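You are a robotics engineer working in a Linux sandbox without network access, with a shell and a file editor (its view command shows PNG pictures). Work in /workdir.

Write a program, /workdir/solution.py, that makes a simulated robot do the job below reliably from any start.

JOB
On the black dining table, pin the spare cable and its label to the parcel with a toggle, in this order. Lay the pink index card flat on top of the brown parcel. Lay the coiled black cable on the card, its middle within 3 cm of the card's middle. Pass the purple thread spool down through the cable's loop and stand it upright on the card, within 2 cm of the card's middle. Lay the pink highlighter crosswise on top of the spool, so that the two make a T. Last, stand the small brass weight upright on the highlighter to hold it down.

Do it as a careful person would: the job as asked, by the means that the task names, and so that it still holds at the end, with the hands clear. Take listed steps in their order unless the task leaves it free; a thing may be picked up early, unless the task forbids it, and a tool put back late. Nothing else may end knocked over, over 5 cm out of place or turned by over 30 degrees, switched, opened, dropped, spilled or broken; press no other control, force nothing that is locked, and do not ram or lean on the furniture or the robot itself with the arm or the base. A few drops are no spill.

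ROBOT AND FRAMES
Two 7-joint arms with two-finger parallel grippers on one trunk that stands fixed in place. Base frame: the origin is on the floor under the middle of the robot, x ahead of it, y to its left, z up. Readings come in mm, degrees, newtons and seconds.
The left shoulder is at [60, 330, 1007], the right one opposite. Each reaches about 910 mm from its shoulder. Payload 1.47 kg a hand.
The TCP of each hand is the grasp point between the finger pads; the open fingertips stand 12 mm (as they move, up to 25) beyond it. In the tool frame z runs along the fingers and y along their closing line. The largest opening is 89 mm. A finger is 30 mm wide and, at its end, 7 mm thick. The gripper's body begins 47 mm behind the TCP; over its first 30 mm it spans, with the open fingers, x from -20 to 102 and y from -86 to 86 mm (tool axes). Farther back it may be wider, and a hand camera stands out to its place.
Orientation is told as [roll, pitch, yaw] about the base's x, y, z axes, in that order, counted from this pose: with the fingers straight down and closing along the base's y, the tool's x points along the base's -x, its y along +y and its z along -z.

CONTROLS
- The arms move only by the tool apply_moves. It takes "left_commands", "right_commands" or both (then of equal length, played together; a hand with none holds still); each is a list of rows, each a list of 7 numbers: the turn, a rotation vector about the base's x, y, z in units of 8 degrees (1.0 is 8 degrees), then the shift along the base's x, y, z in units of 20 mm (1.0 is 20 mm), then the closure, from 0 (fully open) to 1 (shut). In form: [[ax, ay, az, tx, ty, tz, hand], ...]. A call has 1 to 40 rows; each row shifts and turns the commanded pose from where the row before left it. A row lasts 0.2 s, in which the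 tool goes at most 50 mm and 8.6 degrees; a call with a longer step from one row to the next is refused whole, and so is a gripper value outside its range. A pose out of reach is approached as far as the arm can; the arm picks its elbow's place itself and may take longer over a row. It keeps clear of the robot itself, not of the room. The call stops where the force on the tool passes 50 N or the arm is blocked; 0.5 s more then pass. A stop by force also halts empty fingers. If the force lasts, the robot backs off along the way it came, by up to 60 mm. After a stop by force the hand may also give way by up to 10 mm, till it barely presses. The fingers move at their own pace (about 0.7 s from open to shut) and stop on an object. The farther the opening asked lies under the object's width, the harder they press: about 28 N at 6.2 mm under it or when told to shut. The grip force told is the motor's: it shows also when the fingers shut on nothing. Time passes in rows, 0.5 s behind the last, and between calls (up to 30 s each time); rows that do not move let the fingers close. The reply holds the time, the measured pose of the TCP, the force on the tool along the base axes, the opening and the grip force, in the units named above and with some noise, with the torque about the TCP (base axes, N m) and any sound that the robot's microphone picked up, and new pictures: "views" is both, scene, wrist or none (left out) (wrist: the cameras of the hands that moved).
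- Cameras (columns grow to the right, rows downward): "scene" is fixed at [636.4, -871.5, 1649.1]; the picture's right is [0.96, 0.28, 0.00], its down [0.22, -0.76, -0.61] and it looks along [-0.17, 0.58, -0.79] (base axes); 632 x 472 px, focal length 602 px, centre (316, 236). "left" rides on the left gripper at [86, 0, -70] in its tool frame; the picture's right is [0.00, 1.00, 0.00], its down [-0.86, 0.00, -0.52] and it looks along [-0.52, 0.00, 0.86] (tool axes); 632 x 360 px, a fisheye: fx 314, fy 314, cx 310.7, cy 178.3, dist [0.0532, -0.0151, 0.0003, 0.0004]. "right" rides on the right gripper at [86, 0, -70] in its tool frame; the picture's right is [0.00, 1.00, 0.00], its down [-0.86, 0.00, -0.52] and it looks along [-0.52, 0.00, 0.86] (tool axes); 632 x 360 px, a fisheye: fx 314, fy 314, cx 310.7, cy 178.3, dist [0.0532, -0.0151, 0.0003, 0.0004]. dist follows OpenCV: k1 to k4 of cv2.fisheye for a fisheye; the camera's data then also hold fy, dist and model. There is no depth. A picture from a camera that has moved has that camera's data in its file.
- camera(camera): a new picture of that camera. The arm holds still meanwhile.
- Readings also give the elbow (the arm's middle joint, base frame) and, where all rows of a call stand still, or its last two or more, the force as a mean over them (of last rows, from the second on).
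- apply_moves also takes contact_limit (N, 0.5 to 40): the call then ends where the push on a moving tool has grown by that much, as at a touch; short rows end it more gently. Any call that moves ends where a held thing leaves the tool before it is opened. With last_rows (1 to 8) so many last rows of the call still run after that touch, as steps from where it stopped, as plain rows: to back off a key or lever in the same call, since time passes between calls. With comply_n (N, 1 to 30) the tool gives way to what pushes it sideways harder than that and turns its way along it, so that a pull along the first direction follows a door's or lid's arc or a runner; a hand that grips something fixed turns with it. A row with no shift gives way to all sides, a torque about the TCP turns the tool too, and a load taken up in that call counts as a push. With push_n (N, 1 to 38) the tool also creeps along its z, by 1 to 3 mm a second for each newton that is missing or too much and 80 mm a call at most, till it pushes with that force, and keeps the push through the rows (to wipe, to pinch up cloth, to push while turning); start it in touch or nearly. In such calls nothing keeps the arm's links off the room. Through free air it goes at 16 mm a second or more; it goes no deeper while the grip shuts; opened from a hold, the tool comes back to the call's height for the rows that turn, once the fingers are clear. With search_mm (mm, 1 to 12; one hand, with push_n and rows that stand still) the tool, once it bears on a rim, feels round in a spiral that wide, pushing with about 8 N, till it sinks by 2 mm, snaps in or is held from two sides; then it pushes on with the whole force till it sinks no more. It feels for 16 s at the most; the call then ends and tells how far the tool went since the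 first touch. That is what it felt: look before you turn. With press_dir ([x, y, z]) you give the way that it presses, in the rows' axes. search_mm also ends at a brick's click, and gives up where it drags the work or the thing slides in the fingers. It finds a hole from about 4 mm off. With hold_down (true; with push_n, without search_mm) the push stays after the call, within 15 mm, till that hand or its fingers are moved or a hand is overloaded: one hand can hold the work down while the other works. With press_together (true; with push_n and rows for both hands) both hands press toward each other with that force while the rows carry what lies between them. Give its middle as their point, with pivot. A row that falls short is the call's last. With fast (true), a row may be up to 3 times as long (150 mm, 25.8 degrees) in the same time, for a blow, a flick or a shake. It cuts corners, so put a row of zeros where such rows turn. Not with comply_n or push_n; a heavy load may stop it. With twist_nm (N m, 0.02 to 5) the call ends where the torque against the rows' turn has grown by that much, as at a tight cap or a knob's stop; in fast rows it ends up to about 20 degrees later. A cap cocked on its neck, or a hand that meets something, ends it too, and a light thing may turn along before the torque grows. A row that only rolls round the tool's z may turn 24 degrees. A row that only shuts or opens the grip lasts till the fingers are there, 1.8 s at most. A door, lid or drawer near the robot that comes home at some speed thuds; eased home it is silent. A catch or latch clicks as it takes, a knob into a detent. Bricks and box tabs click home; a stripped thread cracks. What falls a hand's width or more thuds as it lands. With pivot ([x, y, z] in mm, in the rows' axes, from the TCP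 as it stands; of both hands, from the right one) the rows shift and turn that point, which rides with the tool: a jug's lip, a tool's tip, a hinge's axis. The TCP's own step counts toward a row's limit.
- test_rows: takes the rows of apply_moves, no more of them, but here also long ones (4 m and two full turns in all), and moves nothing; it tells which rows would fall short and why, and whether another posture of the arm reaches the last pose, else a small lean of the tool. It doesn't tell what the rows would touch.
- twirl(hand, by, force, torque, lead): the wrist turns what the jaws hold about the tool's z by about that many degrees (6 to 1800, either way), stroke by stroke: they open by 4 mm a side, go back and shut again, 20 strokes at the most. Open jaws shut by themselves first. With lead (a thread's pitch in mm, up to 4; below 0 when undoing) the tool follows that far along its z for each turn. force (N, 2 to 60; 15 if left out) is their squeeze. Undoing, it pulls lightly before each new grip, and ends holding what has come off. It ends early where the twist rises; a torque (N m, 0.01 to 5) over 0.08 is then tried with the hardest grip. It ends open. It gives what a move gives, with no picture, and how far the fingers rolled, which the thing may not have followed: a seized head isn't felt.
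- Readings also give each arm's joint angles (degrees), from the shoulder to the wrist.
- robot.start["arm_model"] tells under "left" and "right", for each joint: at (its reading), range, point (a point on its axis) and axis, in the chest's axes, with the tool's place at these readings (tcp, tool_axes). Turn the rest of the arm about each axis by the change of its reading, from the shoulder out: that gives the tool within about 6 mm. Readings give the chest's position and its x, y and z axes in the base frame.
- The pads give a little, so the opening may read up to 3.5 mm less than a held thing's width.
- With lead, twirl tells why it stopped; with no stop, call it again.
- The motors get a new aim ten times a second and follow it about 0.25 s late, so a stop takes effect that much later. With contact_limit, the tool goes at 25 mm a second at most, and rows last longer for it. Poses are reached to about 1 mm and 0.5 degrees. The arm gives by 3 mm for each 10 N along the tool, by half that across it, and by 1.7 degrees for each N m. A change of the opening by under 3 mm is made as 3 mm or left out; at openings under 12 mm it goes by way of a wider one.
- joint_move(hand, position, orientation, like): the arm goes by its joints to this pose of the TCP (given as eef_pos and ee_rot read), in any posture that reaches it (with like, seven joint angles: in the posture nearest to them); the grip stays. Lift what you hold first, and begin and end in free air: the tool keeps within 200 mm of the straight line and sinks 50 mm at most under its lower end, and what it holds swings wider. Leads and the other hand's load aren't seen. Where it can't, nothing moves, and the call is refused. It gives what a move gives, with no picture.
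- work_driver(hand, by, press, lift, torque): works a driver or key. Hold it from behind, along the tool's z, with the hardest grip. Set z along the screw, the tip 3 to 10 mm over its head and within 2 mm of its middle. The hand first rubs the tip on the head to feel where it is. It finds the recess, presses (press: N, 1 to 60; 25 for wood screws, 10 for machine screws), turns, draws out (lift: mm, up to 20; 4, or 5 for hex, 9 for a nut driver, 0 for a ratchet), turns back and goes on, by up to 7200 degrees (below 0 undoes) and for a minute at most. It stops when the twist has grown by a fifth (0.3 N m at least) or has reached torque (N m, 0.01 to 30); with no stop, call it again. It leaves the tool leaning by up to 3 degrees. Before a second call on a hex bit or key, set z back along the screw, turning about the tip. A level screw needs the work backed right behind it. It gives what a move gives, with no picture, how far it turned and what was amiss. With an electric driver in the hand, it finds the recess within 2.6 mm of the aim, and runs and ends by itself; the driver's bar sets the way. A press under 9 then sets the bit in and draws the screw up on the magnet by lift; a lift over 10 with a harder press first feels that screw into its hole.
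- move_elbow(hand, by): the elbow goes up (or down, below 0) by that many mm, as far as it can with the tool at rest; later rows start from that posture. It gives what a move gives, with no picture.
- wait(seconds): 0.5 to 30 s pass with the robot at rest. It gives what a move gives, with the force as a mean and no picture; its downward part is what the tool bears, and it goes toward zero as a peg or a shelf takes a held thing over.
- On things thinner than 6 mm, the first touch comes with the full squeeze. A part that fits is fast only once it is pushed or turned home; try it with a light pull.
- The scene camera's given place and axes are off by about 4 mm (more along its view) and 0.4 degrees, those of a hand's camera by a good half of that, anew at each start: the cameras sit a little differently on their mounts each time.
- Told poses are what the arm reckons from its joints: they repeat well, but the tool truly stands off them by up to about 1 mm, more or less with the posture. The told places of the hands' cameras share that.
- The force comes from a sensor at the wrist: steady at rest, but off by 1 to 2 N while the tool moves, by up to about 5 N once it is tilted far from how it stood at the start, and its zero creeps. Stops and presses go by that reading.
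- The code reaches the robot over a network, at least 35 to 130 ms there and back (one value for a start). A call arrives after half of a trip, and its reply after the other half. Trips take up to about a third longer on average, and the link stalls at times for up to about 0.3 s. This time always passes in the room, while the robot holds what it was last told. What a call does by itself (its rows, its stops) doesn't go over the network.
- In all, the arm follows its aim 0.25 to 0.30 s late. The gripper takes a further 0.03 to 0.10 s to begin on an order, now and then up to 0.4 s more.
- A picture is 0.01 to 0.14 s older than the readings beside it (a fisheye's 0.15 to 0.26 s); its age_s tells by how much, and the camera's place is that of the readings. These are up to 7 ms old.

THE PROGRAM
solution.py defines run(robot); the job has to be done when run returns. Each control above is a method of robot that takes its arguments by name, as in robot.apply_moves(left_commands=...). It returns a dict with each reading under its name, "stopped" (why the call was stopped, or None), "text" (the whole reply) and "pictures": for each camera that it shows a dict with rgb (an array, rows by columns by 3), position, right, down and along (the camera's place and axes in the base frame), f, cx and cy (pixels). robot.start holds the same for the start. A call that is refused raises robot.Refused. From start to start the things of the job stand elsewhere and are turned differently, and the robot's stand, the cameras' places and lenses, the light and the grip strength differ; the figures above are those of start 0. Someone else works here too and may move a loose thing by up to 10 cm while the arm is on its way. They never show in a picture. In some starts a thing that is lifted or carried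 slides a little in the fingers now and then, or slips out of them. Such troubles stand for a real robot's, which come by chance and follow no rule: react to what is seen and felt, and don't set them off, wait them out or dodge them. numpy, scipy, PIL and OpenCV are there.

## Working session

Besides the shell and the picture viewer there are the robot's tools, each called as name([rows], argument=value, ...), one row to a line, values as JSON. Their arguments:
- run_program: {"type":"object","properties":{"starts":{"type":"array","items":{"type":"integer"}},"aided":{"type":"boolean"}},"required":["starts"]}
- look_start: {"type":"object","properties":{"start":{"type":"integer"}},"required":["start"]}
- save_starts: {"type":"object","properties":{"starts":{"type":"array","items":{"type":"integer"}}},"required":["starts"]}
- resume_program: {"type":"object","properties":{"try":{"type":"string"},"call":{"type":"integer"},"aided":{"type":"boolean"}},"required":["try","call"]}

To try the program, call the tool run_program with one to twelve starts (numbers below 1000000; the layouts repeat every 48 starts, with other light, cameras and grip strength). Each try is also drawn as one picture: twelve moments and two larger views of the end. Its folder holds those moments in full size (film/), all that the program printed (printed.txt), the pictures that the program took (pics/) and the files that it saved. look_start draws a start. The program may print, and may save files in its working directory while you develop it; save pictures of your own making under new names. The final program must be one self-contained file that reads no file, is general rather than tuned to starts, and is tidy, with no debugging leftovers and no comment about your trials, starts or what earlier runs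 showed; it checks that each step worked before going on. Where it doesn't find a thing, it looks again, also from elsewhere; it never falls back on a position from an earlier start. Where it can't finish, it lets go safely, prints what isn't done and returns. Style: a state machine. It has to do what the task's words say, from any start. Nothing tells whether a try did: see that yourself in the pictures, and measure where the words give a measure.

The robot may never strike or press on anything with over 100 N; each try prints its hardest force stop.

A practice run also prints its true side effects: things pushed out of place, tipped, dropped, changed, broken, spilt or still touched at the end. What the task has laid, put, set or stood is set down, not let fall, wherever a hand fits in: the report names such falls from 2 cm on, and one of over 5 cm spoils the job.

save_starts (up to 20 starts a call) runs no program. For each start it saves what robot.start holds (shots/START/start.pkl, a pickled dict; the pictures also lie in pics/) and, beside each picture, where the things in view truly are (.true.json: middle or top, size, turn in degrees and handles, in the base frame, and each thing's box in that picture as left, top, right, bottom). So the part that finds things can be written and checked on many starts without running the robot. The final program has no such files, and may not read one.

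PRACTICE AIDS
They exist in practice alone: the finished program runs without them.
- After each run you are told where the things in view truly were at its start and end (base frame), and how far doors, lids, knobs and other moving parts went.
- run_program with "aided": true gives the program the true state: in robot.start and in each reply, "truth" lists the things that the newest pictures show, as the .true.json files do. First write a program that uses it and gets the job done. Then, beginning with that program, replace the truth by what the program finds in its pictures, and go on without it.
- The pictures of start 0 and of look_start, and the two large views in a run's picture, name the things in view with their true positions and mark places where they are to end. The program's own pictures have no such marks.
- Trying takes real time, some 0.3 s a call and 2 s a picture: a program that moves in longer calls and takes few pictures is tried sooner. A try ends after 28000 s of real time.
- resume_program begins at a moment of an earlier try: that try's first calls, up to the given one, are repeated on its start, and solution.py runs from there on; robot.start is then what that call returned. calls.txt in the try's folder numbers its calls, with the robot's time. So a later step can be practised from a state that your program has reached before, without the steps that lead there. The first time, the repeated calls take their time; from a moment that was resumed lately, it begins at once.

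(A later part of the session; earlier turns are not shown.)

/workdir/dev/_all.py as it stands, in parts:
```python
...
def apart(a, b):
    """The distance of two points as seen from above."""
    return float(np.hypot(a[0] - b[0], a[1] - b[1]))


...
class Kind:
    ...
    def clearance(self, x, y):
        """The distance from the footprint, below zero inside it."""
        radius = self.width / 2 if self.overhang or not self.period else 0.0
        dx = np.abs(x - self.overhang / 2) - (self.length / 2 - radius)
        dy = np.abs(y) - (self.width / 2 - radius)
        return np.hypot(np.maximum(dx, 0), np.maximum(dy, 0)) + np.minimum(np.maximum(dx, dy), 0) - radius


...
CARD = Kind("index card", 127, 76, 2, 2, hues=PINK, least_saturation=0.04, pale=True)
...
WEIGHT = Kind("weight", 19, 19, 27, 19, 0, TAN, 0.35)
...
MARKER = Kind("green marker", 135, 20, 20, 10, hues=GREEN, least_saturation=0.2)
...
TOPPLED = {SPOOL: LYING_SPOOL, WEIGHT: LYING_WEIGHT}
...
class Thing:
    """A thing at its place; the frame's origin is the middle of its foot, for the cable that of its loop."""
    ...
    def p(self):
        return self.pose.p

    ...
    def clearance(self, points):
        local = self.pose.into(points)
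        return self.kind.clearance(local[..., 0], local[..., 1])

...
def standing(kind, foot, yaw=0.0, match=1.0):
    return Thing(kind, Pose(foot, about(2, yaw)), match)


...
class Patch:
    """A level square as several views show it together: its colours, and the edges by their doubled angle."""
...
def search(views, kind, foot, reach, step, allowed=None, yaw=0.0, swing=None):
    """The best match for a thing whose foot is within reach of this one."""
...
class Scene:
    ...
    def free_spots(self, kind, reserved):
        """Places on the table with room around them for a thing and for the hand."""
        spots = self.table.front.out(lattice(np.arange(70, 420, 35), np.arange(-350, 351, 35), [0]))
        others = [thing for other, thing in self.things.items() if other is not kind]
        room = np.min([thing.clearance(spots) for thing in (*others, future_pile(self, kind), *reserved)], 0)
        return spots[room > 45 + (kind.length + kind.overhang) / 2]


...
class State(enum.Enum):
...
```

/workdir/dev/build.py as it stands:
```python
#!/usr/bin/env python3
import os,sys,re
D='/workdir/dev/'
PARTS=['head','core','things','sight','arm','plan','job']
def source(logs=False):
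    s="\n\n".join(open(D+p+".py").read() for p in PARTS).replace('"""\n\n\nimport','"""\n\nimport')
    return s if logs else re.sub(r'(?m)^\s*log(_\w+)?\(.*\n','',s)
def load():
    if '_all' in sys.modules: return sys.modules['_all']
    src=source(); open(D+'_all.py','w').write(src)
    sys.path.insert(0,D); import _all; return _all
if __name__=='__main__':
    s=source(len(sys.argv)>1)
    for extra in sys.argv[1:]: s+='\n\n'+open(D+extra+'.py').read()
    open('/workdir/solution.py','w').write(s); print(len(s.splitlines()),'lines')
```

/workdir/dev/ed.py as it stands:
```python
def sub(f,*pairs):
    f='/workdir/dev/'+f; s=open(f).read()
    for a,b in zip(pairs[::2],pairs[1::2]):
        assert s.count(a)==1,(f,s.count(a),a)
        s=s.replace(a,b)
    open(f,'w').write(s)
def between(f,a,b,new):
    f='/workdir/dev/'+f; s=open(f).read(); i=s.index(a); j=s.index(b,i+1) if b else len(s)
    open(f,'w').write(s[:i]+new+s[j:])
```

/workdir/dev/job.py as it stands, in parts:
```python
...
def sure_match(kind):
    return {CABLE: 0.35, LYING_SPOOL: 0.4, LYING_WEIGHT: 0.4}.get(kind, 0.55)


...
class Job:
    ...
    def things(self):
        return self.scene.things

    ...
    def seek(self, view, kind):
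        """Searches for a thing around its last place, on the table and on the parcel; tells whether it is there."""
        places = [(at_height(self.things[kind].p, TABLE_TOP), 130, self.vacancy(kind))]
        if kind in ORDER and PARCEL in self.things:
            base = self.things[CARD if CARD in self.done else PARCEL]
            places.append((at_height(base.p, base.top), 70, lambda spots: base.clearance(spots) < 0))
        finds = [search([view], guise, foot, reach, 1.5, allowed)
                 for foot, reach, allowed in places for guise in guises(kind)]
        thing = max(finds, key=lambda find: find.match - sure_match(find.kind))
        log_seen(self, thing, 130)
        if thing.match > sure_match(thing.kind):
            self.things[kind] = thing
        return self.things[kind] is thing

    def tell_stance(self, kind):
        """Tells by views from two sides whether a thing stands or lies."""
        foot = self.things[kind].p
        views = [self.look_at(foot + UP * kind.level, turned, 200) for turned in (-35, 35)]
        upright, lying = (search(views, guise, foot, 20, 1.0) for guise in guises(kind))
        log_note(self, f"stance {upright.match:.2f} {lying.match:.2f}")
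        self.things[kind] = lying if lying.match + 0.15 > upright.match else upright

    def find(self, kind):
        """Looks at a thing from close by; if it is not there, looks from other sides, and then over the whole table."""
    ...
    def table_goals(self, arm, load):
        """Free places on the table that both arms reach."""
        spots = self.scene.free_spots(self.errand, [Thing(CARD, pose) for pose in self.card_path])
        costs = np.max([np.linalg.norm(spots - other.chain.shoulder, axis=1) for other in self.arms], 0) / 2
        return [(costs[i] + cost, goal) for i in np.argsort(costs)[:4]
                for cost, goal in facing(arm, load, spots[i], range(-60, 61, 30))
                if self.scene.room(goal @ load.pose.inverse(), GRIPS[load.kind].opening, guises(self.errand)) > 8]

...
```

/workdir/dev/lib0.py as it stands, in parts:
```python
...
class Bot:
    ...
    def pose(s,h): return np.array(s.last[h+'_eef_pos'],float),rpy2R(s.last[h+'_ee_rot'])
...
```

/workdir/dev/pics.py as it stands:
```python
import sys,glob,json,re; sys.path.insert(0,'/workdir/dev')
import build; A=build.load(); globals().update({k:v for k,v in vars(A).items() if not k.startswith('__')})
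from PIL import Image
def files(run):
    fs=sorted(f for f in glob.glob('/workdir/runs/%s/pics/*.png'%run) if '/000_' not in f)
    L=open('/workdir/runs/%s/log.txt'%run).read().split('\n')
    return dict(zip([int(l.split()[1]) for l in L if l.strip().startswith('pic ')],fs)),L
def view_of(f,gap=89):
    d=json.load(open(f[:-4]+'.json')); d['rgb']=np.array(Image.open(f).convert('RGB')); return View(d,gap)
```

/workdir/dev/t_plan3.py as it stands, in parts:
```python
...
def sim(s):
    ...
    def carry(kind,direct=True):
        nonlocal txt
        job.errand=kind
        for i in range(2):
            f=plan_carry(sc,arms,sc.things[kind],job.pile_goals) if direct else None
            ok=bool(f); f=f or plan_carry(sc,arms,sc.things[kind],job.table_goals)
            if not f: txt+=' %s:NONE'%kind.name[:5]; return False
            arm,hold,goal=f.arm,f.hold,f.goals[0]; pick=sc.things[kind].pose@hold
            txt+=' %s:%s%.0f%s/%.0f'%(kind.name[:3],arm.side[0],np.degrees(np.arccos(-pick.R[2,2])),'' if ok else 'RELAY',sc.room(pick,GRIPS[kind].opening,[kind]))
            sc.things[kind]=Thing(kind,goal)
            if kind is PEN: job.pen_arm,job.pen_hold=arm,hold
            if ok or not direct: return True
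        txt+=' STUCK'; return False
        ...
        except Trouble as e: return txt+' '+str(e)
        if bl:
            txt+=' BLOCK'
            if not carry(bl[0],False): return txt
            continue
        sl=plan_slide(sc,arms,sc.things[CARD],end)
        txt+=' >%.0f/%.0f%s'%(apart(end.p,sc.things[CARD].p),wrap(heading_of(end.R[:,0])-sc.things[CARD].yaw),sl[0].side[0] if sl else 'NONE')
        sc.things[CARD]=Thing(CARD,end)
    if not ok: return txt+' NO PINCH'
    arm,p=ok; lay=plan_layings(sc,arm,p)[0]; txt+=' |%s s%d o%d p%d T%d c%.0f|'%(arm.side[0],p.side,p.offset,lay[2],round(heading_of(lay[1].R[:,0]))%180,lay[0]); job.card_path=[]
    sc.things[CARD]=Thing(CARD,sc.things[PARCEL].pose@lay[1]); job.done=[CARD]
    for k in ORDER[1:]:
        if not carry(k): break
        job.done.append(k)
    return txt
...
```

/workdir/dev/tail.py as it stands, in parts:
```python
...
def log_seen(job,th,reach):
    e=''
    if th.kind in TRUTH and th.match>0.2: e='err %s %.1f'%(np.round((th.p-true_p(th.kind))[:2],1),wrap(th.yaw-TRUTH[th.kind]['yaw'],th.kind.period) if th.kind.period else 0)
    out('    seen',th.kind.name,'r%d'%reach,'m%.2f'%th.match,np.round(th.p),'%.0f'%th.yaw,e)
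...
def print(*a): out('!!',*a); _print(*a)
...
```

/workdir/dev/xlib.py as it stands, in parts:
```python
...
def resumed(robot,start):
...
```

```bash
cd /workdir; cat > dev/z3.py <<'E'
import sys; sys.path.insert(0,'dev')
from pics import *
def sat(v,p,r):
    pa=Patch([v],p,r,0.7); h,s,val=cv2.split(cv2.cvtColor(pa.rgb/255,cv2.COLOR_RGB2HSV))
    ok=(h>18)&(h<62)&(val>0.3); ins=np.linalg.norm(pa.grid-pa.middle,axis=-1)<r
    return np.percentile((s*ok)[ins],[50,70,90])
rows=[]
for run in sorted(glob.glob('/workdir/runs/04[12]_*')+glob.glob('/workdir/runs/03[678]_*')):
    f,L=files(run.split('/')[-1]); r=[]
    for name,lev,rad in (('parcel',35,30),('weight',19,7.5)):
        i=next((i for i,l in enumerate(L) if 'seen %s r'%name in l and 'pic' in L[i-1] and 'err' in l),None)
        if i is None: break
        m=re.search(r'\[\s*(\S+)\s+(\S+)\s+(\S+)\]\s+(\S+)',L[i]); v=view_of(f[int(L[i-1].split()[1])])
        r.append(sat(v,np.array([float(m[1]),float(m[2]),740+lev]),rad))
    if len(r)==2: rows.append([r[0][0],r[0][2],r[1][0],r[1][1]])
rows=np.array(rows); print(len(rows)); print(np.round(np.percentile(rows,[0,10,50,90,100],axis=0),2)); print(np.round(np.percentile(rows[:,3]-rows[:,1],[0,10,50]),2))
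E
python3 dev/z3.py; cat runs/049_start1016/printed.txt; grep -n "joint_move" runs/049_start1016/calls.txt
```

```text
60
[[0.   0.16 0.56 0.58]
 [0.28 0.31 0.64 0.7 ]
 [0.45 0.46 0.71 0.76]
 [0.53 0.54 0.75 0.79]
 [0.57 0.58 0.81 0.83]]
[0.18 0.22 0.29]
cable: it found no way there; nothing moved
spool: the fingers did not shut on it
All five things are in place.
2:2 4.6 s joint_move
6:6 10.2 s joint_move
67:67 112.3 s joint_move
90:90 154.3 s joint_move
116:116 185.8 s joint_move
130:130 209.7 s joint_move
```

```bash
cd /workdir; grep -h "stance" runs/03[3-9]*/log.txt runs/04*/log.txt | sort | awk '{printf "%s/%s ",$2,$3}'; echo; grep -hE "seen (weight|spool)( on its side)? r130" runs/03[3-9]*/log.txt runs/04*/log.txt | grep -E " 77[0-9]\.\]" | cut -c1-100
```

```text
0.12/0.65 0.12/0.71 0.14/0.71 0.16/0.50 0.16/0.52 0.16/0.58 0.17/0.57 0.50/0.58 0.51/0.60 0.52/0.51 0.53/0.46 0.54/0.59 0.54/0.59 0.54/0.59 0.54/0.59 0.54/0.60 0.54/0.60 0.54/0.60 0.55/0.51 0.55/0.58 0.55/0.59 0.55/0.59 0.55/0.59 0.55/0.61 0.55/0.61 0.56/0.57 0.56/0.60 0.56/0.60 0.56/0.61 0.56/0.62 0.56/0.62 0.57/0.29 0.57/0.30 0.57/0.30 0.57/0.30 0.57/0.31 0.57/0.48 0.57/0.59 0.57/0.61 0.58/0.29 0.58/0.30 0.58/0.30 0.58/0.30 0.58/0.31 0.58/0.31 0.58/0.31 0.58/0.31 0.58/0.50 0.59/0.31 0.59/0.61 0.60/0.31 0.61/0.31 0.61/0.51 0.61/0.52 0.61/0.55 0.63/0.32 0.64/0.56 
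    seen weight on its side r130 m0.29 [ 843. -102.  777.] -168 
    seen weight on its side r130 m0.26 [ 820. -132.  777.] 109 
    seen weight r130 m0.45 [832. -77. 777.] 0 err [ 54.  -93.2] 0.0
    seen weight r130 m0.44 [831. -77. 777.] 0 err [ 53.  -93.3] 0.0
```

```bash
cd /workdir/dev; python3 - <<'E'
from ed import *
sub('t_plan3.py',"            sc.things[kind]=Thing(kind,goal)\n","""            if not ok:
                w=np.linspace(sc.things[kind].p,goal.p,60); txt+='{%s to %s}'%(','.join('%s%.0f'%(k.name[:3],(t.clearance(w)<5).mean()*apart(w[0],w[-1])) for k,t in sc.things.items() if k is not kind and (t.clearance(w)<5).any()),np.round(goal.p[:2]).astype(int))
            sc.things[kind]=Thing(kind,goal)\n""")
E
L=$(grep RELAY /tmp/p160.txt | cut -d' ' -f1); python3 t_plan3.py $L > /tmp/a.txt; python3 - <<'E'
from ed import *
sub('job.py','''        """Free places on the table that both arms reach."""
        spots = self.scene.free_spots(self.errand, [Thing(CARD, pose) for pose in self.card_path])
        costs = np.max([np.linalg.norm(spots - other.chain.shoulder, axis=1) for other in self.arms], 0) / 2
''','''        """Free places on the table that both arms reach, by preference with no other thing under the way there."""
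        spots = self.scene.free_spots(self.errand, [Thing(CARD, pose) for pose in self.card_path])
        ways = np.linspace(self.things[self.errand].p if self.errand in self.things else arm.pose.p, spots, 20)
        costs = np.max([np.linalg.norm(spots - other.chain.shoulder, axis=1) for other in self.arms], 0) / 2
        costs += sum(15 * (thing.clearance(ways) < 12).sum(0)
                     for kind, thing in self.things.items() if kind is not self.errand)
''','''        thing = max(finds, key=lambda find: find.match - sure_match(find.kind))
        log_seen(self, thing, 130)
        if thing.match > sure_match(thing.kind):
            self.things[kind] = thing
        return self.things[kind] is thing
''','''
        def margin(find):
            tan_on_tan = find.kind in TOPPLED and find.raised and CARD not in self.done
            return find.match - sure_match(find.kind) + 0.1 * tan_on_tan

        thing = max(finds, key=margin)
        log_seen(self, thing, 130)
        if margin(thing) > 0:
            self.things[kind] = thing
        return self.things[kind] is thing
''','''lying if lying.match + 0.15 > upright.match else upright''','''lying if lying.match > max(sure_match(lying.kind), upright.match - 0.15) else upright''')
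E
python3 t_plan3.py $L > /tmp/b.txt; paste -d'\n' <(grep -oE "^[0-9]+|[a-z]+:[lr][0-9]+RELAY[^}]*\}|NONE|STUCK" /tmp/a.txt | tr '\n' ' ' | sed -E 's/ ([0-9]+) ([a-z]+:)/\n\1 \2/g'; echo) <(grep -oE "^[0-9]+|[a-z]+:[lr][0-9]+RELAY[^}]*\}|NONE|STUCK" /tmp/b.txt | tr '\n' ' ' | sed -E 's/ ([0-9]+) ([a-z]+:)/\n\1 \2/g'; echo)
```

```text
5 wei:r42RELAY/22{ to [506   2]}
5 wei:r42RELAY/22{ to [506   2]}
9 wei:r42RELAY/14{par89 to [555  -3]}
9 wei:r42RELAY/14{ to [ 561 -177]}
11 wei:l42RELAY/13{par72 to [590  -1]}
11 wei:l42RELAY/13{ to [551 102]}
12 cab:l31RELAY/157{ to [607 126]}
12 cab:l31RELAY/157{ to [607 126]}
13 wei:r42RELAY/18{par34 to [457   2]}
13 wei:r42RELAY/18{par34 to [457   2]}
15 wei:r31RELAY/22{par90 to [348 -91]}
15 wei:l31RELAY/24{par13 to [ 351 -161]}
17 spo:l31RELAY/21{ to [453 107]}
17 spo:l31RELAY/21{ to [453 107]}
18 wei:r42RELAY/43{ to [507 -18]}
18 wei:r42RELAY/43{ to [507 -18]}
23 spo:l31RELAY/13{ to [504  67]}
23 spo:l31RELAY/13{ to [504  67]}
28 wei:l31RELAY/20{ to [456  17]}
28 wei:l31RELAY/20{ to [456  17]}
31 wei:l31RELAY/4{ to [494 -51]}
31 wei:l31RELAY/4{ to [494 -51]}
33 wei:r31RELAY/21{par95 to [459 -53]}
33 wei:r31RELAY/21{ to [594  92]}
34 wei:r31RELAY/7{par25 to [540  19]} cab:l42RELAY/87{ to [ 547 -156]}
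34 wei:r31RELAY/7{ to [509 -88]} cab:l42RELAY/87{ to [498 227]}
39 wei:r31RELAY/41{ to [457   2]}
39 wei:r31RELAY/41{ to [457   2]}
40 wei:r42RELAY/26{ to [555   2]}
40 wei:r42RELAY/26{ to [555   2]}
41 wei:r42RELAY/23{par94 to [507 -18]}
41 wei:r42RELAY/23{ to [499 192]}
47 wei:r52RELAY/21{ to [555   2]} spo:r31RELAY/230{ to [557 -68]} 
47 wei:r52RELAY/21{ to [555   2]} spo:r31RELAY/230{ to [557 -68]} 
```

```bash
cd /workdir; python3 dev/build.py tail; sed -i 's/costs += sum(15 \* /costs += sum(0 * /' solution.py; grep -c "sum(0 \* " solution.py
```

```text
1856 lines
1
```

run_program(starts=[1019], aided=true)

```text
start 1019: the program ran to its end; ended at 378 s after 277 calls; force stops 0; side effects: none; picture: runs/050_start1019/film.png
truly, at the start (base frame, mm): index card middle [713.0, -162.0, 741.0], turned -114.0 degrees; small parcel middle [746.0, 10.0, 757.0], turned 10.0 degrees; coiled cable middle [667.0, 185.0, 747.0], turned -90.0 degrees; thread spool middle [522.0, 37.0, 760.0], turned 50.0 degrees; highlighter middle [529.0, 226.0, 748.0], turned 77.0 degrees; brass weight middle [842.0, 91.0, 753.0], turned 22.0 degrees
truly, at the end (base frame, mm): index card middle [752.0, 11.0, 776.0], turned -170.0 degrees; small parcel middle [746.0, 10.0, 757.0], turned 10.0 degrees; coiled cable middle [745.0, -1.0, 784.0], turned -115.0 degrees; thread spool middle [756.0, 16.0, 797.0], turned 55.0 degrees; highlighter middle [756.0, 17.0, 825.0], turned 27.0 degrees; brass weight middle [756.0, 16.0, 846.0], turned 34.0 degrees
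truly, parts that move: reading lamp switch slides from 0 (shut) to 4 (open) mm: -0 at the start, -0 to -0 on the way, -0 at the end
All five things are in place.
```

```bash
cd /workdir; sed -n 40,54p runs/049_start1019/calls.txt | tr '\n' ';'; cat > dev/x5.py <<'E'
def run(robot):
    job=resumed(robot,1019); arm=job.arms[0]; job.arm=arm; job.errand=WEIGHT
    job.things[WEIGHT]=standing(WEIGHT,[arm.pose.p[0],arm.pose.p[1],740],0,0.0)
    job.things[MARKER]=standing(MARKER,[1100,300,740],90)
    job.survey=lambda: State.RECOVER
    job.run()
E
python3 dev/build.py tail xlib x5
```

```text
40 62.3 s apply_moves;41 65.6 s apply_moves;42 66.8 s apply_moves;43 68.0 s apply_moves;44 68.1 s test_rows;45 68.2 s test_rows;46 69.2 s apply_moves;47 71.2 s apply_moves;48 72.8 s wait;49 74.0 s apply_moves;50 75.6 s wait;51 75.7 s test_rows;52 77.7 s apply_moves;53 78.8 s wait;54 78.8 s camera;1883 lines
```

resume_program(try="runs/049_start1019", call=48, aided=true)

```text
start 1019: the program ran to its end; ended at 420 s after 273 calls; force stops 0; side effects: none; picture: runs/051_start1019/film.png
truly, at the start (base frame, mm): index card middle [713.0, -162.0, 741.0], turned -114.0 degrees; small parcel middle [746.0, 10.0, 757.0], turned 10.0 degrees; coiled cable middle [667.0, 185.0, 747.0], turned -90.0 degrees; thread spool middle [522.0, 37.0, 760.0], turned 50.0 degrees; highlighter middle [529.0, 226.0, 748.0], turned 77.0 degrees; brass weight middle [842.0, 91.0, 753.0], turned 22.0 degrees
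truly, at the end (base frame, mm): index card middle [750.0, 10.0, 776.0], turned -171.0 degrees; small parcel middle [746.0, 10.0, 757.0], turned 10.0 degrees; coiled cable middle [744.0, -2.0, 784.0], turned -115.0 degrees; thread spool middle [755.0, 15.0, 797.0], turned 50.0 degrees; highlighter middle [756.0, 15.0, 825.0], turned 27.0 degrees; brass weight middle [756.0, 15.0, 846.0], turned 58.0 degrees
All five things are in place.
```

```bash
cd /workdir; grep -v " pic " runs/051_start1019/log.txt | head -26 | cut -c1-130; python3 dev/build.py; awk 'length>120' solution.py; cp solution.py dev/final_v2.py
```

```text
      T brass weight [695.0, 15.0, 788.0] yaw 61.0 tilt 0 [775.0, 802.0]
SURVEY weight  t=73 call 1
RECOVER weight  t=73 call 1
CHECK weight  t=77 call 4
    seen weight r12 m0.31 [687.  31. 740.] 0 err [-8.2 15.5] 0.0
    seen weight r130 m0.51 [691.  17. 775.] 0 err [-4.2  2.5] 0.0
    seen parcel r14 m0.57 [741.   9. 740.] 9 err [-5.1 -1.4] -0.7
    stance 0.47 0.35
    done 0 card-parcel 175
LOCATE weight  t=85 call 16
    seen weight r12 m0.65 [693.  16. 775.] 0 err [-2.2  0.8] 0.0
    seen parcel r14 m0.76 [743.   9. 740.] 10 err [-2.7 -0.8] -0.2
    stance 0.45 0.36
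GRASP weight  t=93 call 30
    seen weight r12 m0.65 [696.  16. 775.] 0 err [0.5 0.6] 0.0
    gap 19.3 err [0.6 0.4 0.8] lean 31 heading 30 right to [558. -73. 740.]
SET_DOWN weight  t=113 call 42
    held off [-1.1  0.1 -0.1] tilt 1
    over 0.20000379218777198 err [-0.31  0.25  0.2 ]
CHECK weight  t=129 call 52
    done 0 card-parcel 175
LOCATE weight  t=129 call 52
    seen index card r73 m0.94 [ 713. -162.  740.] -114 err [-0.3  0.1] 0.0
SLIDE_CARD index card  t=133 call 57
    seen index card r73 m0.68 [ 713. -162.  740.] -114 err [-0.4 -0.1] -0.1
    slide from [ 713. -162.  740.] -114 to [ 720. -372.  740.] -114 over -0.2 lean 8 h 6 right
1769 lines
```

run_program(starts=[1024,1025,1026,1027,1028,1029,1030,1031,1032,1033,1034,1035])

```text
start 1024: the program ran to its end; ended at 359 s after 246 calls; force stops 0; side effects: none; picture: runs/052_start1024/film.png
truly, at the start (base frame, mm): index card middle [634.0, -266.0, 741.0], turned 178.0 degrees; small parcel middle [679.0, 40.0, 757.0], turned -112.0 degrees; coiled cable middle [766.0, 259.0, 747.0], turned -90.0 degrees; thread spool middle [640.0, -175.0, 760.0], turned 164.0 degrees; highlighter middle [510.0, 262.0, 748.0], turned 29.0 degrees; brass weight middle [681.0, -386.0, 753.0], turned 112.0 degrees
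truly, at the end (base frame, mm): index card middle [682.0, 40.0, 776.0], turned -113.0 degrees; small parcel middle [679.0, 40.0, 757.0], turned -112.0 degrees; coiled cable middle [674.0, 26.0, 784.0], turned -115.0 degrees; thread spool middle [683.0, 44.0, 797.0], turned 179.0 degrees; highlighter middle [683.0, 44.0, 825.0], turned 31.0 degrees; brass weight middle [684.0, 45.0, 846.0], turned 143.0 degrees
truly, parts that move: reading lamp switch slides from 0 (shut) to 4 (open) mm: -0 at the start, -0 to -0 on the way, -0 at the end
All five things are in place.

start 1025: the program ran to its end; ended at 419 s after 325 calls; force stops 0; side effects: none; picture: runs/052_start1025/film.png
truly, at the start (base frame, mm): index card middle [544.0, -278.0, 741.0], turned 111.0 degrees; small parcel middle [464.0, -51.0, 757.0], turned -90.0 degrees; coiled cable middle [603.0, 181.0, 747.0], turned -90.0 degrees; thread spool middle [566.0, -22.0, 760.0], turned 153.0 degrees; highlighter middle [742.0, -7.0, 748.0], turned 83.0 degrees; brass weight middle [764.0, -148.0, 753.0], turned 111.0 degrees
truly, at the end (base frame, mm): index card middle [460.0, -58.0, 776.0], turned 95.0 degrees; small parcel middle [464.0, -51.0, 757.0], turned -90.0 degrees; coiled cable middle [452.0, -68.0, 784.0], turned -120.0 degrees; thread spool middle [463.0, -50.0, 797.0], turned 137.0 degrees; highlighter middle [467.0, -51.0, 825.0], turned 34.0 degrees; brass weight middle [466.0, -52.0, 846.0], turned 132.0 degrees
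truly, parts that move: reading lamp switch slides from 0 (shut) to 4 (open) mm: -0 at the start, -0 to -0 on the way, -0 at the end
cable: the left arm was stopped: stopped in row 3 (left hand): the held thing left the tool; the commanded pose is now the measured one
highlighter: the right arm was stopped: stopped in row 7 (right hand): the held thing left the tool; the commanded pose is now the measured one
All five things are in place.

start 1026: the program ran to its end; ended at 499 s after 365 calls; force stops 0; side effects: none; picture: runs/052_start1026/film.png
truly, at the start (base frame, mm): index card middle [530.0, -361.0, 741.0], turned -82.0 degrees; small parcel middle [788.0, -46.0, 757.0], turned 3.0 degrees; coiled cable middle [671.0, 274.0, 747.0], turned -90.0 degrees; thread spool middle [784.0, 64.0, 760.0], turned -20.0 degrees; highlighter middle [597.0, 162.0, 748.0], turned 175.0 degrees; brass weight middle [887.0, -219.0, 753.0], turned 168.0 degrees
truly, at the end (base frame, mm): index card middle [793.0, -47.0, 776.0], turned -177.0 degrees; small parcel middle [788.0, -46.0, 757.0], turned 3.0 degrees; coiled cable middle [786.0, -60.0, 784.0], turned -116.0 degrees; thread spool middle [797.0, -42.0, 797.0], turned -57.0 degrees; highlighter middle [797.0, -43.0, 825.0], turned 153.0 degrees; brass weight middle [797.0, -42.0, 846.0], turned -162.0 degrees
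truly, parts that move: reading lamp switch slides from 0 (shut) to 4 (open) mm: -0 at the start, -0 to -0 on the way, -0 at the end; reading lamp head turns from -50 (shut) to 0 (open) degrees: 0 at the start, 0 to 0 on the way, 0 at the end
weight: the right arm was stopped: stopped in row 15 (right hand): the held thing left the tool; the commanded pose is now the measured one
weight: the left arm was stopped: stopped in row 6 (left hand): the held thing left the tool; the commanded pose is now the measured one
All five things are in place.

start 1027: the program ran to its end; ended at 326 s after 235 calls; force stops 0; side effects: none; picture: runs/052_start1027/film.png
truly, at the start (base frame, mm): index card middle [585.0, -297.0, 741.0], turned 133.0 degrees; small parcel middle [808.0, -53.0, 757.0], turned 15.0 degrees; coiled cable middle [641.0, 175.0, 747.0], turned -90.0 degrees; thread spool middle [558.0, 53.0, 760.0], turned -31.0 degrees; highlighter middle [495.0, -128.0, 748.0], turned 157.0 degrees; brass weight middle [705.0, -388.0, 753.0], turned 22.0 degrees
truly, at the end (base frame, mm): index card middle [807.0, -58.0, 776.0], turned 15.0 degrees; small parcel middle [808.0, -53.0, 757.0], turned 15.0 degrees; coiled cable middle [792.0, -68.0, 784.0], turned -125.0 degrees; thread spool middle [805.0, -53.0, 797.0], turned -54.0 degrees; highlighter middle [805.0, -51.0, 825.0], turned -160.0 degrees; brass weight middle [806.0, -50.0, 846.0], turned 43.0 degrees
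truly, parts that move: reading lamp switch slides from 0 (shut) to 4 (open) mm: -0 at the start, -0 to -0 on the way, -0 at the end; reading lamp head turns from -50 (shut) to 0 (open) degrees: 0 at the start, 0 to 0 on the way, 0 at the end
cable: it has left the fingers
All five things are in place.

start 1028: the program ran to its end; ended at 322 s after 236 calls; force stops 0; side effects: none; picture: runs/052_start1028/film.png
truly, at the start (base frame, mm): index card middle [600.0, 24.0, 741.0], turned -176.0 degrees; small parcel middle [793.0, 62.0, 757.0], turned 113.0 degrees; coiled cable middle [737.0, 286.0, 747.0], turned -90.0 degrees; thread spool middle [722.0, -180.0, 760.0], turned -81.0 degrees; highlighter middle [660.0, 181.0, 748.0], turned 97.0 degrees; brass weight middle [606.0, -209.0, 753.0], turned 3.0 degrees
truly, at the end (base frame, mm): index card middle [790.0, 51.0, 776.0], turned -151.0 degrees; small parcel middle [793.0, 62.0, 757.0], turned 113.0 degrees; coiled cable middle [781.0, 36.0, 784.0], turned -110.0 degrees; thread spool middle [790.0, 57.0, 797.0], turned -70.0 degrees; highlighter middle [793.0, 58.0, 825.0], turned 159.0 degrees; brass weight middle [792.0, 59.0, 846.0], turned 27.0 degrees
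truly, parts that move: reading lamp switch slides from 0 (shut) to 4 (open) mm: -0 at the start, -0 to -0 on the way, -0 at the end
All five things are in place.

start 1029: the program ran to its end; ended at 352 s after 269 calls; force stops 0; side effects: none; picture: runs/052_start1029/film.png
truly, at the start (base frame, mm): index card middle [580.0, -316.0, 741.0], turned -17.0 degrees; small parcel middle [685.0, -31.0, 757.0], turned 163.0 degrees; coiled cable middle [666.0, 107.0, 747.0], turned -90.0 degrees; thread spool middle [504.0, 125.0, 760.0], turned -96.0 degrees; highlighter middle [439.0, 181.0, 748.0], turned 83.0 degrees; brass weight middle [743.0, -169.0, 753.0], turned -127.0 degrees
truly, at the end (base frame, mm): index card middle [685.0, -25.0, 776.0], turned -28.0 degrees; small parcel middle [685.0, -31.0, 757.0], turned 163.0 degrees; coiled cable middle [680.0, -40.0, 784.0], turned -105.0 degrees; thread spool middle [689.0, -23.0, 797.0], turned -96.0 degrees; highlighter middle [692.0, -23.0, 825.0], turned 26.0 degrees; brass weight middle [691.0, -23.0, 846.0], turned -112.0 degrees
truly, parts that move: reading lamp head turns from -50 (shut) to 0 (open) degrees: 0 at the start, 0 to 0 on the way, 0 at the end; reading lamp switch slides from 0 (shut) to 4 (open) mm: -0 at the start, -0 to -0 on the way, -0 at the end
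weight: the right arm was stopped: stopped in row 1 (right hand): the held thing left the tool; the commanded pose is now the measured one
All five things are in place.

start 1030: the program ran to its end; ended at 411 s after 310 calls; force stops 0; side effects: none; picture: runs/052_start1030/film.png
truly, at the start (base frame, mm): index card middle [498.0, -242.0, 741.0], turned 176.0 degrees; small parcel middle [817.0, 65.0, 757.0], turned -178.0 degrees; coiled cable middle [806.0, 318.0, 747.0], turned -90.0 degrees; thread spool middle [570.0, -46.0, 760.0], turned 52.0 degrees; highlighter middle [658.0, -98.0, 748.0], turned 61.0 degrees; brass weight middle [783.0, -176.0, 753.0], turned 55.0 degrees
truly, at the end (base frame, mm): index card middle [820.0, 71.0, 776.0], turned -147.0 degrees; small parcel middle [817.0, 65.0, 757.0], turned -178.0 degrees; coiled cable middle [813.0, 60.0, 784.0], turned -109.0 degrees; thread spool middle [820.0, 79.0, 797.0], turned 63.0 degrees; highlighter middle [819.0, 77.0, 825.0], turned 28.0 degrees; brass weight middle [822.0, 79.0, 846.0], turned 68.0 degrees
truly, parts that move: reading lamp switch slides from 0 (shut) to 4 (open) mm: -0 at the start, -0 to -0 on the way, -0 at the end; reading lamp head turns from -50 (shut) to 0 (open) degrees: 0 at the start, 0 to 0 on the way, 0 at the end
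cable: the left arm was stopped: stopped in row 6 (left hand): the held thing left the tool; the commanded pose is now the measured one
highlighter: it found no way there; nothing moved
All five things are in place.

start 1031: the program ran to its end; ended at 424 s after 299 calls; force stops 0; side effects: none; picture: runs/052_start1031/film.png
truly, at the start (base frame, mm): index card middle [661.0, -176.0, 741.0], turned -113.0 degrees; small parcel middle [791.0, 144.0, 757.0], turned 105.0 degrees; coiled cable middle [639.0, 172.0, 747.0], turned -90.0 degrees; thread spool middle [796.0, 36.0, 760.0], turned -51.0 degrees; highlighter middle [519.0, -61.0, 748.0], turned 102.0 degrees; brass weight middle [585.0, -241.0, 753.0], turned 88.0 degrees
truly, at the end (base frame, mm): index card middle [800.0, 141.0, 776.0], turned -63.0 degrees; small parcel middle [791.0, 144.0, 757.0], turned 105.0 degrees; coiled cable middle [796.0, 126.0, 784.0], turned -91.0 degrees; thread spool middle [796.0, 146.0, 797.0], turned -38.0 degrees; highlighter middle [799.0, 146.0, 825.0], turned 166.0 degrees; brass weight middle [798.0, 146.0, 846.0], turned 119.0 degrees
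truly, parts that move: reading lamp switch slides from 0 (shut) to 4 (open) mm: -0 at the start, -0 to -0 on the way, -0 at the end
All five things are in place.

start 1032: the program ran to its end; ended at 357 s after 255 calls; force stops 0; side effects: none; picture: runs/052_start1032/film.png
truly, at the start (base frame, mm): index card middle [804.0, -172.0, 741.0], turned 10.0 degrees; small parcel middle [768.0, 17.0, 757.0], turned 96.0 degrees; coiled cable middle [426.0, 281.0, 747.0], turned -90.0 degrees; thread spool middle [433.0, 33.0, 760.0], turned -14.0 degrees; highlighter middle [548.0, -148.0, 748.0], turned -1.0 degrees; brass weight middle [720.0, -225.0, 753.0], turned 81.0 degrees; marker pen middle [851.0, 90.0, 749.0], turned -90.0 degrees
truly, at the end (base frame, mm): index card middle [773.0, 14.0, 776.0], turned -77.0 degrees; small parcel middle [768.0, 17.0, 757.0], turned 96.0 degrees; coiled cable middle [766.0, -2.0, 784.0], turned -114.0 degrees; thread spool middle [777.0, 16.0, 797.0], turned -34.0 degrees; highlighter middle [780.0, 14.0, 825.0], turned 26.0 degrees; brass weight middle [780.0, 14.0, 846.0], turned 91.0 degrees
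truly, parts that move: reading lamp head turns from -50 (shut) to 0 (open) degrees: 0 at the start, 0 to 0 on the way, 0 at the end; reading lamp switch slides from 0 (shut) to 4 (open) mm: -0 at the start, -0 to -0 on the way, -0 at the end
All five things are in place.

start 1033: the program ran to its end; ended at 355 s after 249 calls; force stops 0; side effects: none; picture: runs/052_start1033/film.png
truly, at the start (base frame, mm): index card middle [576.0, -346.0, 741.0], turned -99.0 degrees; small parcel middle [755.0, -58.0, 757.0], turned 98.0 degrees; coiled cable middle [512.0, 254.0, 747.0], turned -90.0 degrees; thread spool middle [485.0, -66.0, 760.0], turned 90.0 degrees; highlighter middle [532.0, 93.0, 748.0], turned 127.0 degrees; brass weight middle [601.0, -72.0, 753.0], turned 158.0 degrees
truly, at the end (base frame, mm): index card middle [750.0, -65.0, 776.0], turned -76.0 degrees; small parcel middle [755.0, -58.0, 757.0], turned 98.0 degrees; coiled cable middle [745.0, -81.0, 784.0], turned -106.0 degrees; thread spool middle [753.0, -61.0, 797.0], turned 81.0 degrees; highlighter middle [752.0, -65.0, 825.0], turned 150.0 degrees; brass weight middle [752.0, -66.0, 846.0], turned 159.0 degrees
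truly, parts that move: reading lamp switch slides from 0 (shut) to 4 (open) mm: -0 at the start, -0 to -0 on the way, -0 at the end; reading lamp head turns from -50 (shut) to 0 (open) degrees: 0 at the start, 0 to 0 on the way, 0 at the end
All five things are in place.

start 1034: the program ran to its end; ended at 357 s after 253 calls; force stops 0; side effects: none; picture: runs/052_start1034/film.png
truly, at the start (base frame, mm): index card middle [535.0, -70.0, 741.0], turned 22.0 degrees; small parcel middle [781.0, 65.0, 757.0], turned 159.0 degrees; coiled cable middle [512.0, 315.0, 747.0], turned -90.0 degrees; thread spool middle [693.0, -118.0, 760.0], turned -76.0 degrees; highlighter middle [522.0, 24.0, 748.0], turned -21.0 degrees; brass weight middle [693.0, -322.0, 753.0], turned 19.0 degrees; marker pen middle [901.0, 141.0, 749.0], turned -90.0 degrees
truly, at the end (base frame, mm): index card middle [786.0, 61.0, 776.0], turned 76.0 degrees; small parcel middle [781.0, 65.0, 757.0], turned 159.0 degrees; coiled cable middle [779.0, 49.0, 784.0], turned -110.0 degrees; thread spool middle [787.0, 68.0, 797.0], turned -66.0 degrees; highlighter middle [790.0, 70.0, 825.0], turned 29.0 degrees; brass weight middle [787.0, 68.0, 846.0], turned 48.0 degrees
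truly, parts that move: reading lamp head turns from -50 (shut) to 0 (open) degrees: 0 at the start, 0 to 0 on the way, 0 at the end; reading lamp switch slides from 0 (shut) to 4 (open) mm: -0 at the start, -0 to -0 on the way, -0 at the end
All five things are in place.

start 1035: the program ran to its end; ended at 375 s after 240 calls; force stops 0; side effects: none; picture: runs/052_start1035/film.png
truly, at the start (base frame, mm): index card middle [574.0, -251.0, 741.0], turned -163.0 degrees; small parcel middle [805.0, -6.0, 757.0], turned 22.0 degrees; coiled cable middle [813.0, 229.0, 747.0], turned -90.0 degrees; thread spool middle [532.0, 202.0, 760.0], turned 107.0 degrees; highlighter middle [580.0, 71.0, 748.0], turned 119.0 degrees; brass weight middle [674.0, -317.0, 753.0], turned -174.0 degrees
truly, at the end (base frame, mm): index card middle [809.0, -5.0, 776.0], turned -158.0 degrees; small parcel middle [805.0, -6.0, 757.0], turned 22.0 degrees; coiled cable middle [803.0, -18.0, 784.0], turned -114.0 degrees; thread spool middle [811.0, 0.0, 797.0], turned 98.0 degrees; highlighter middle [812.0, 2.0, 825.0], turned 24.0 degrees; brass weight middle [811.0, 1.0, 846.0], turned -150.0 degrees
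truly, parts that move: reading lamp head turns from -50 (shut) to 0 (open) degrees: 0 at the start, 0 to 0 on the way, 0 at the end; reading lamp switch slides from 0 (shut) to 4 (open) mm: -0 at the start, -0 to -0 on the way, -0 at the end
All five things are in place.
```

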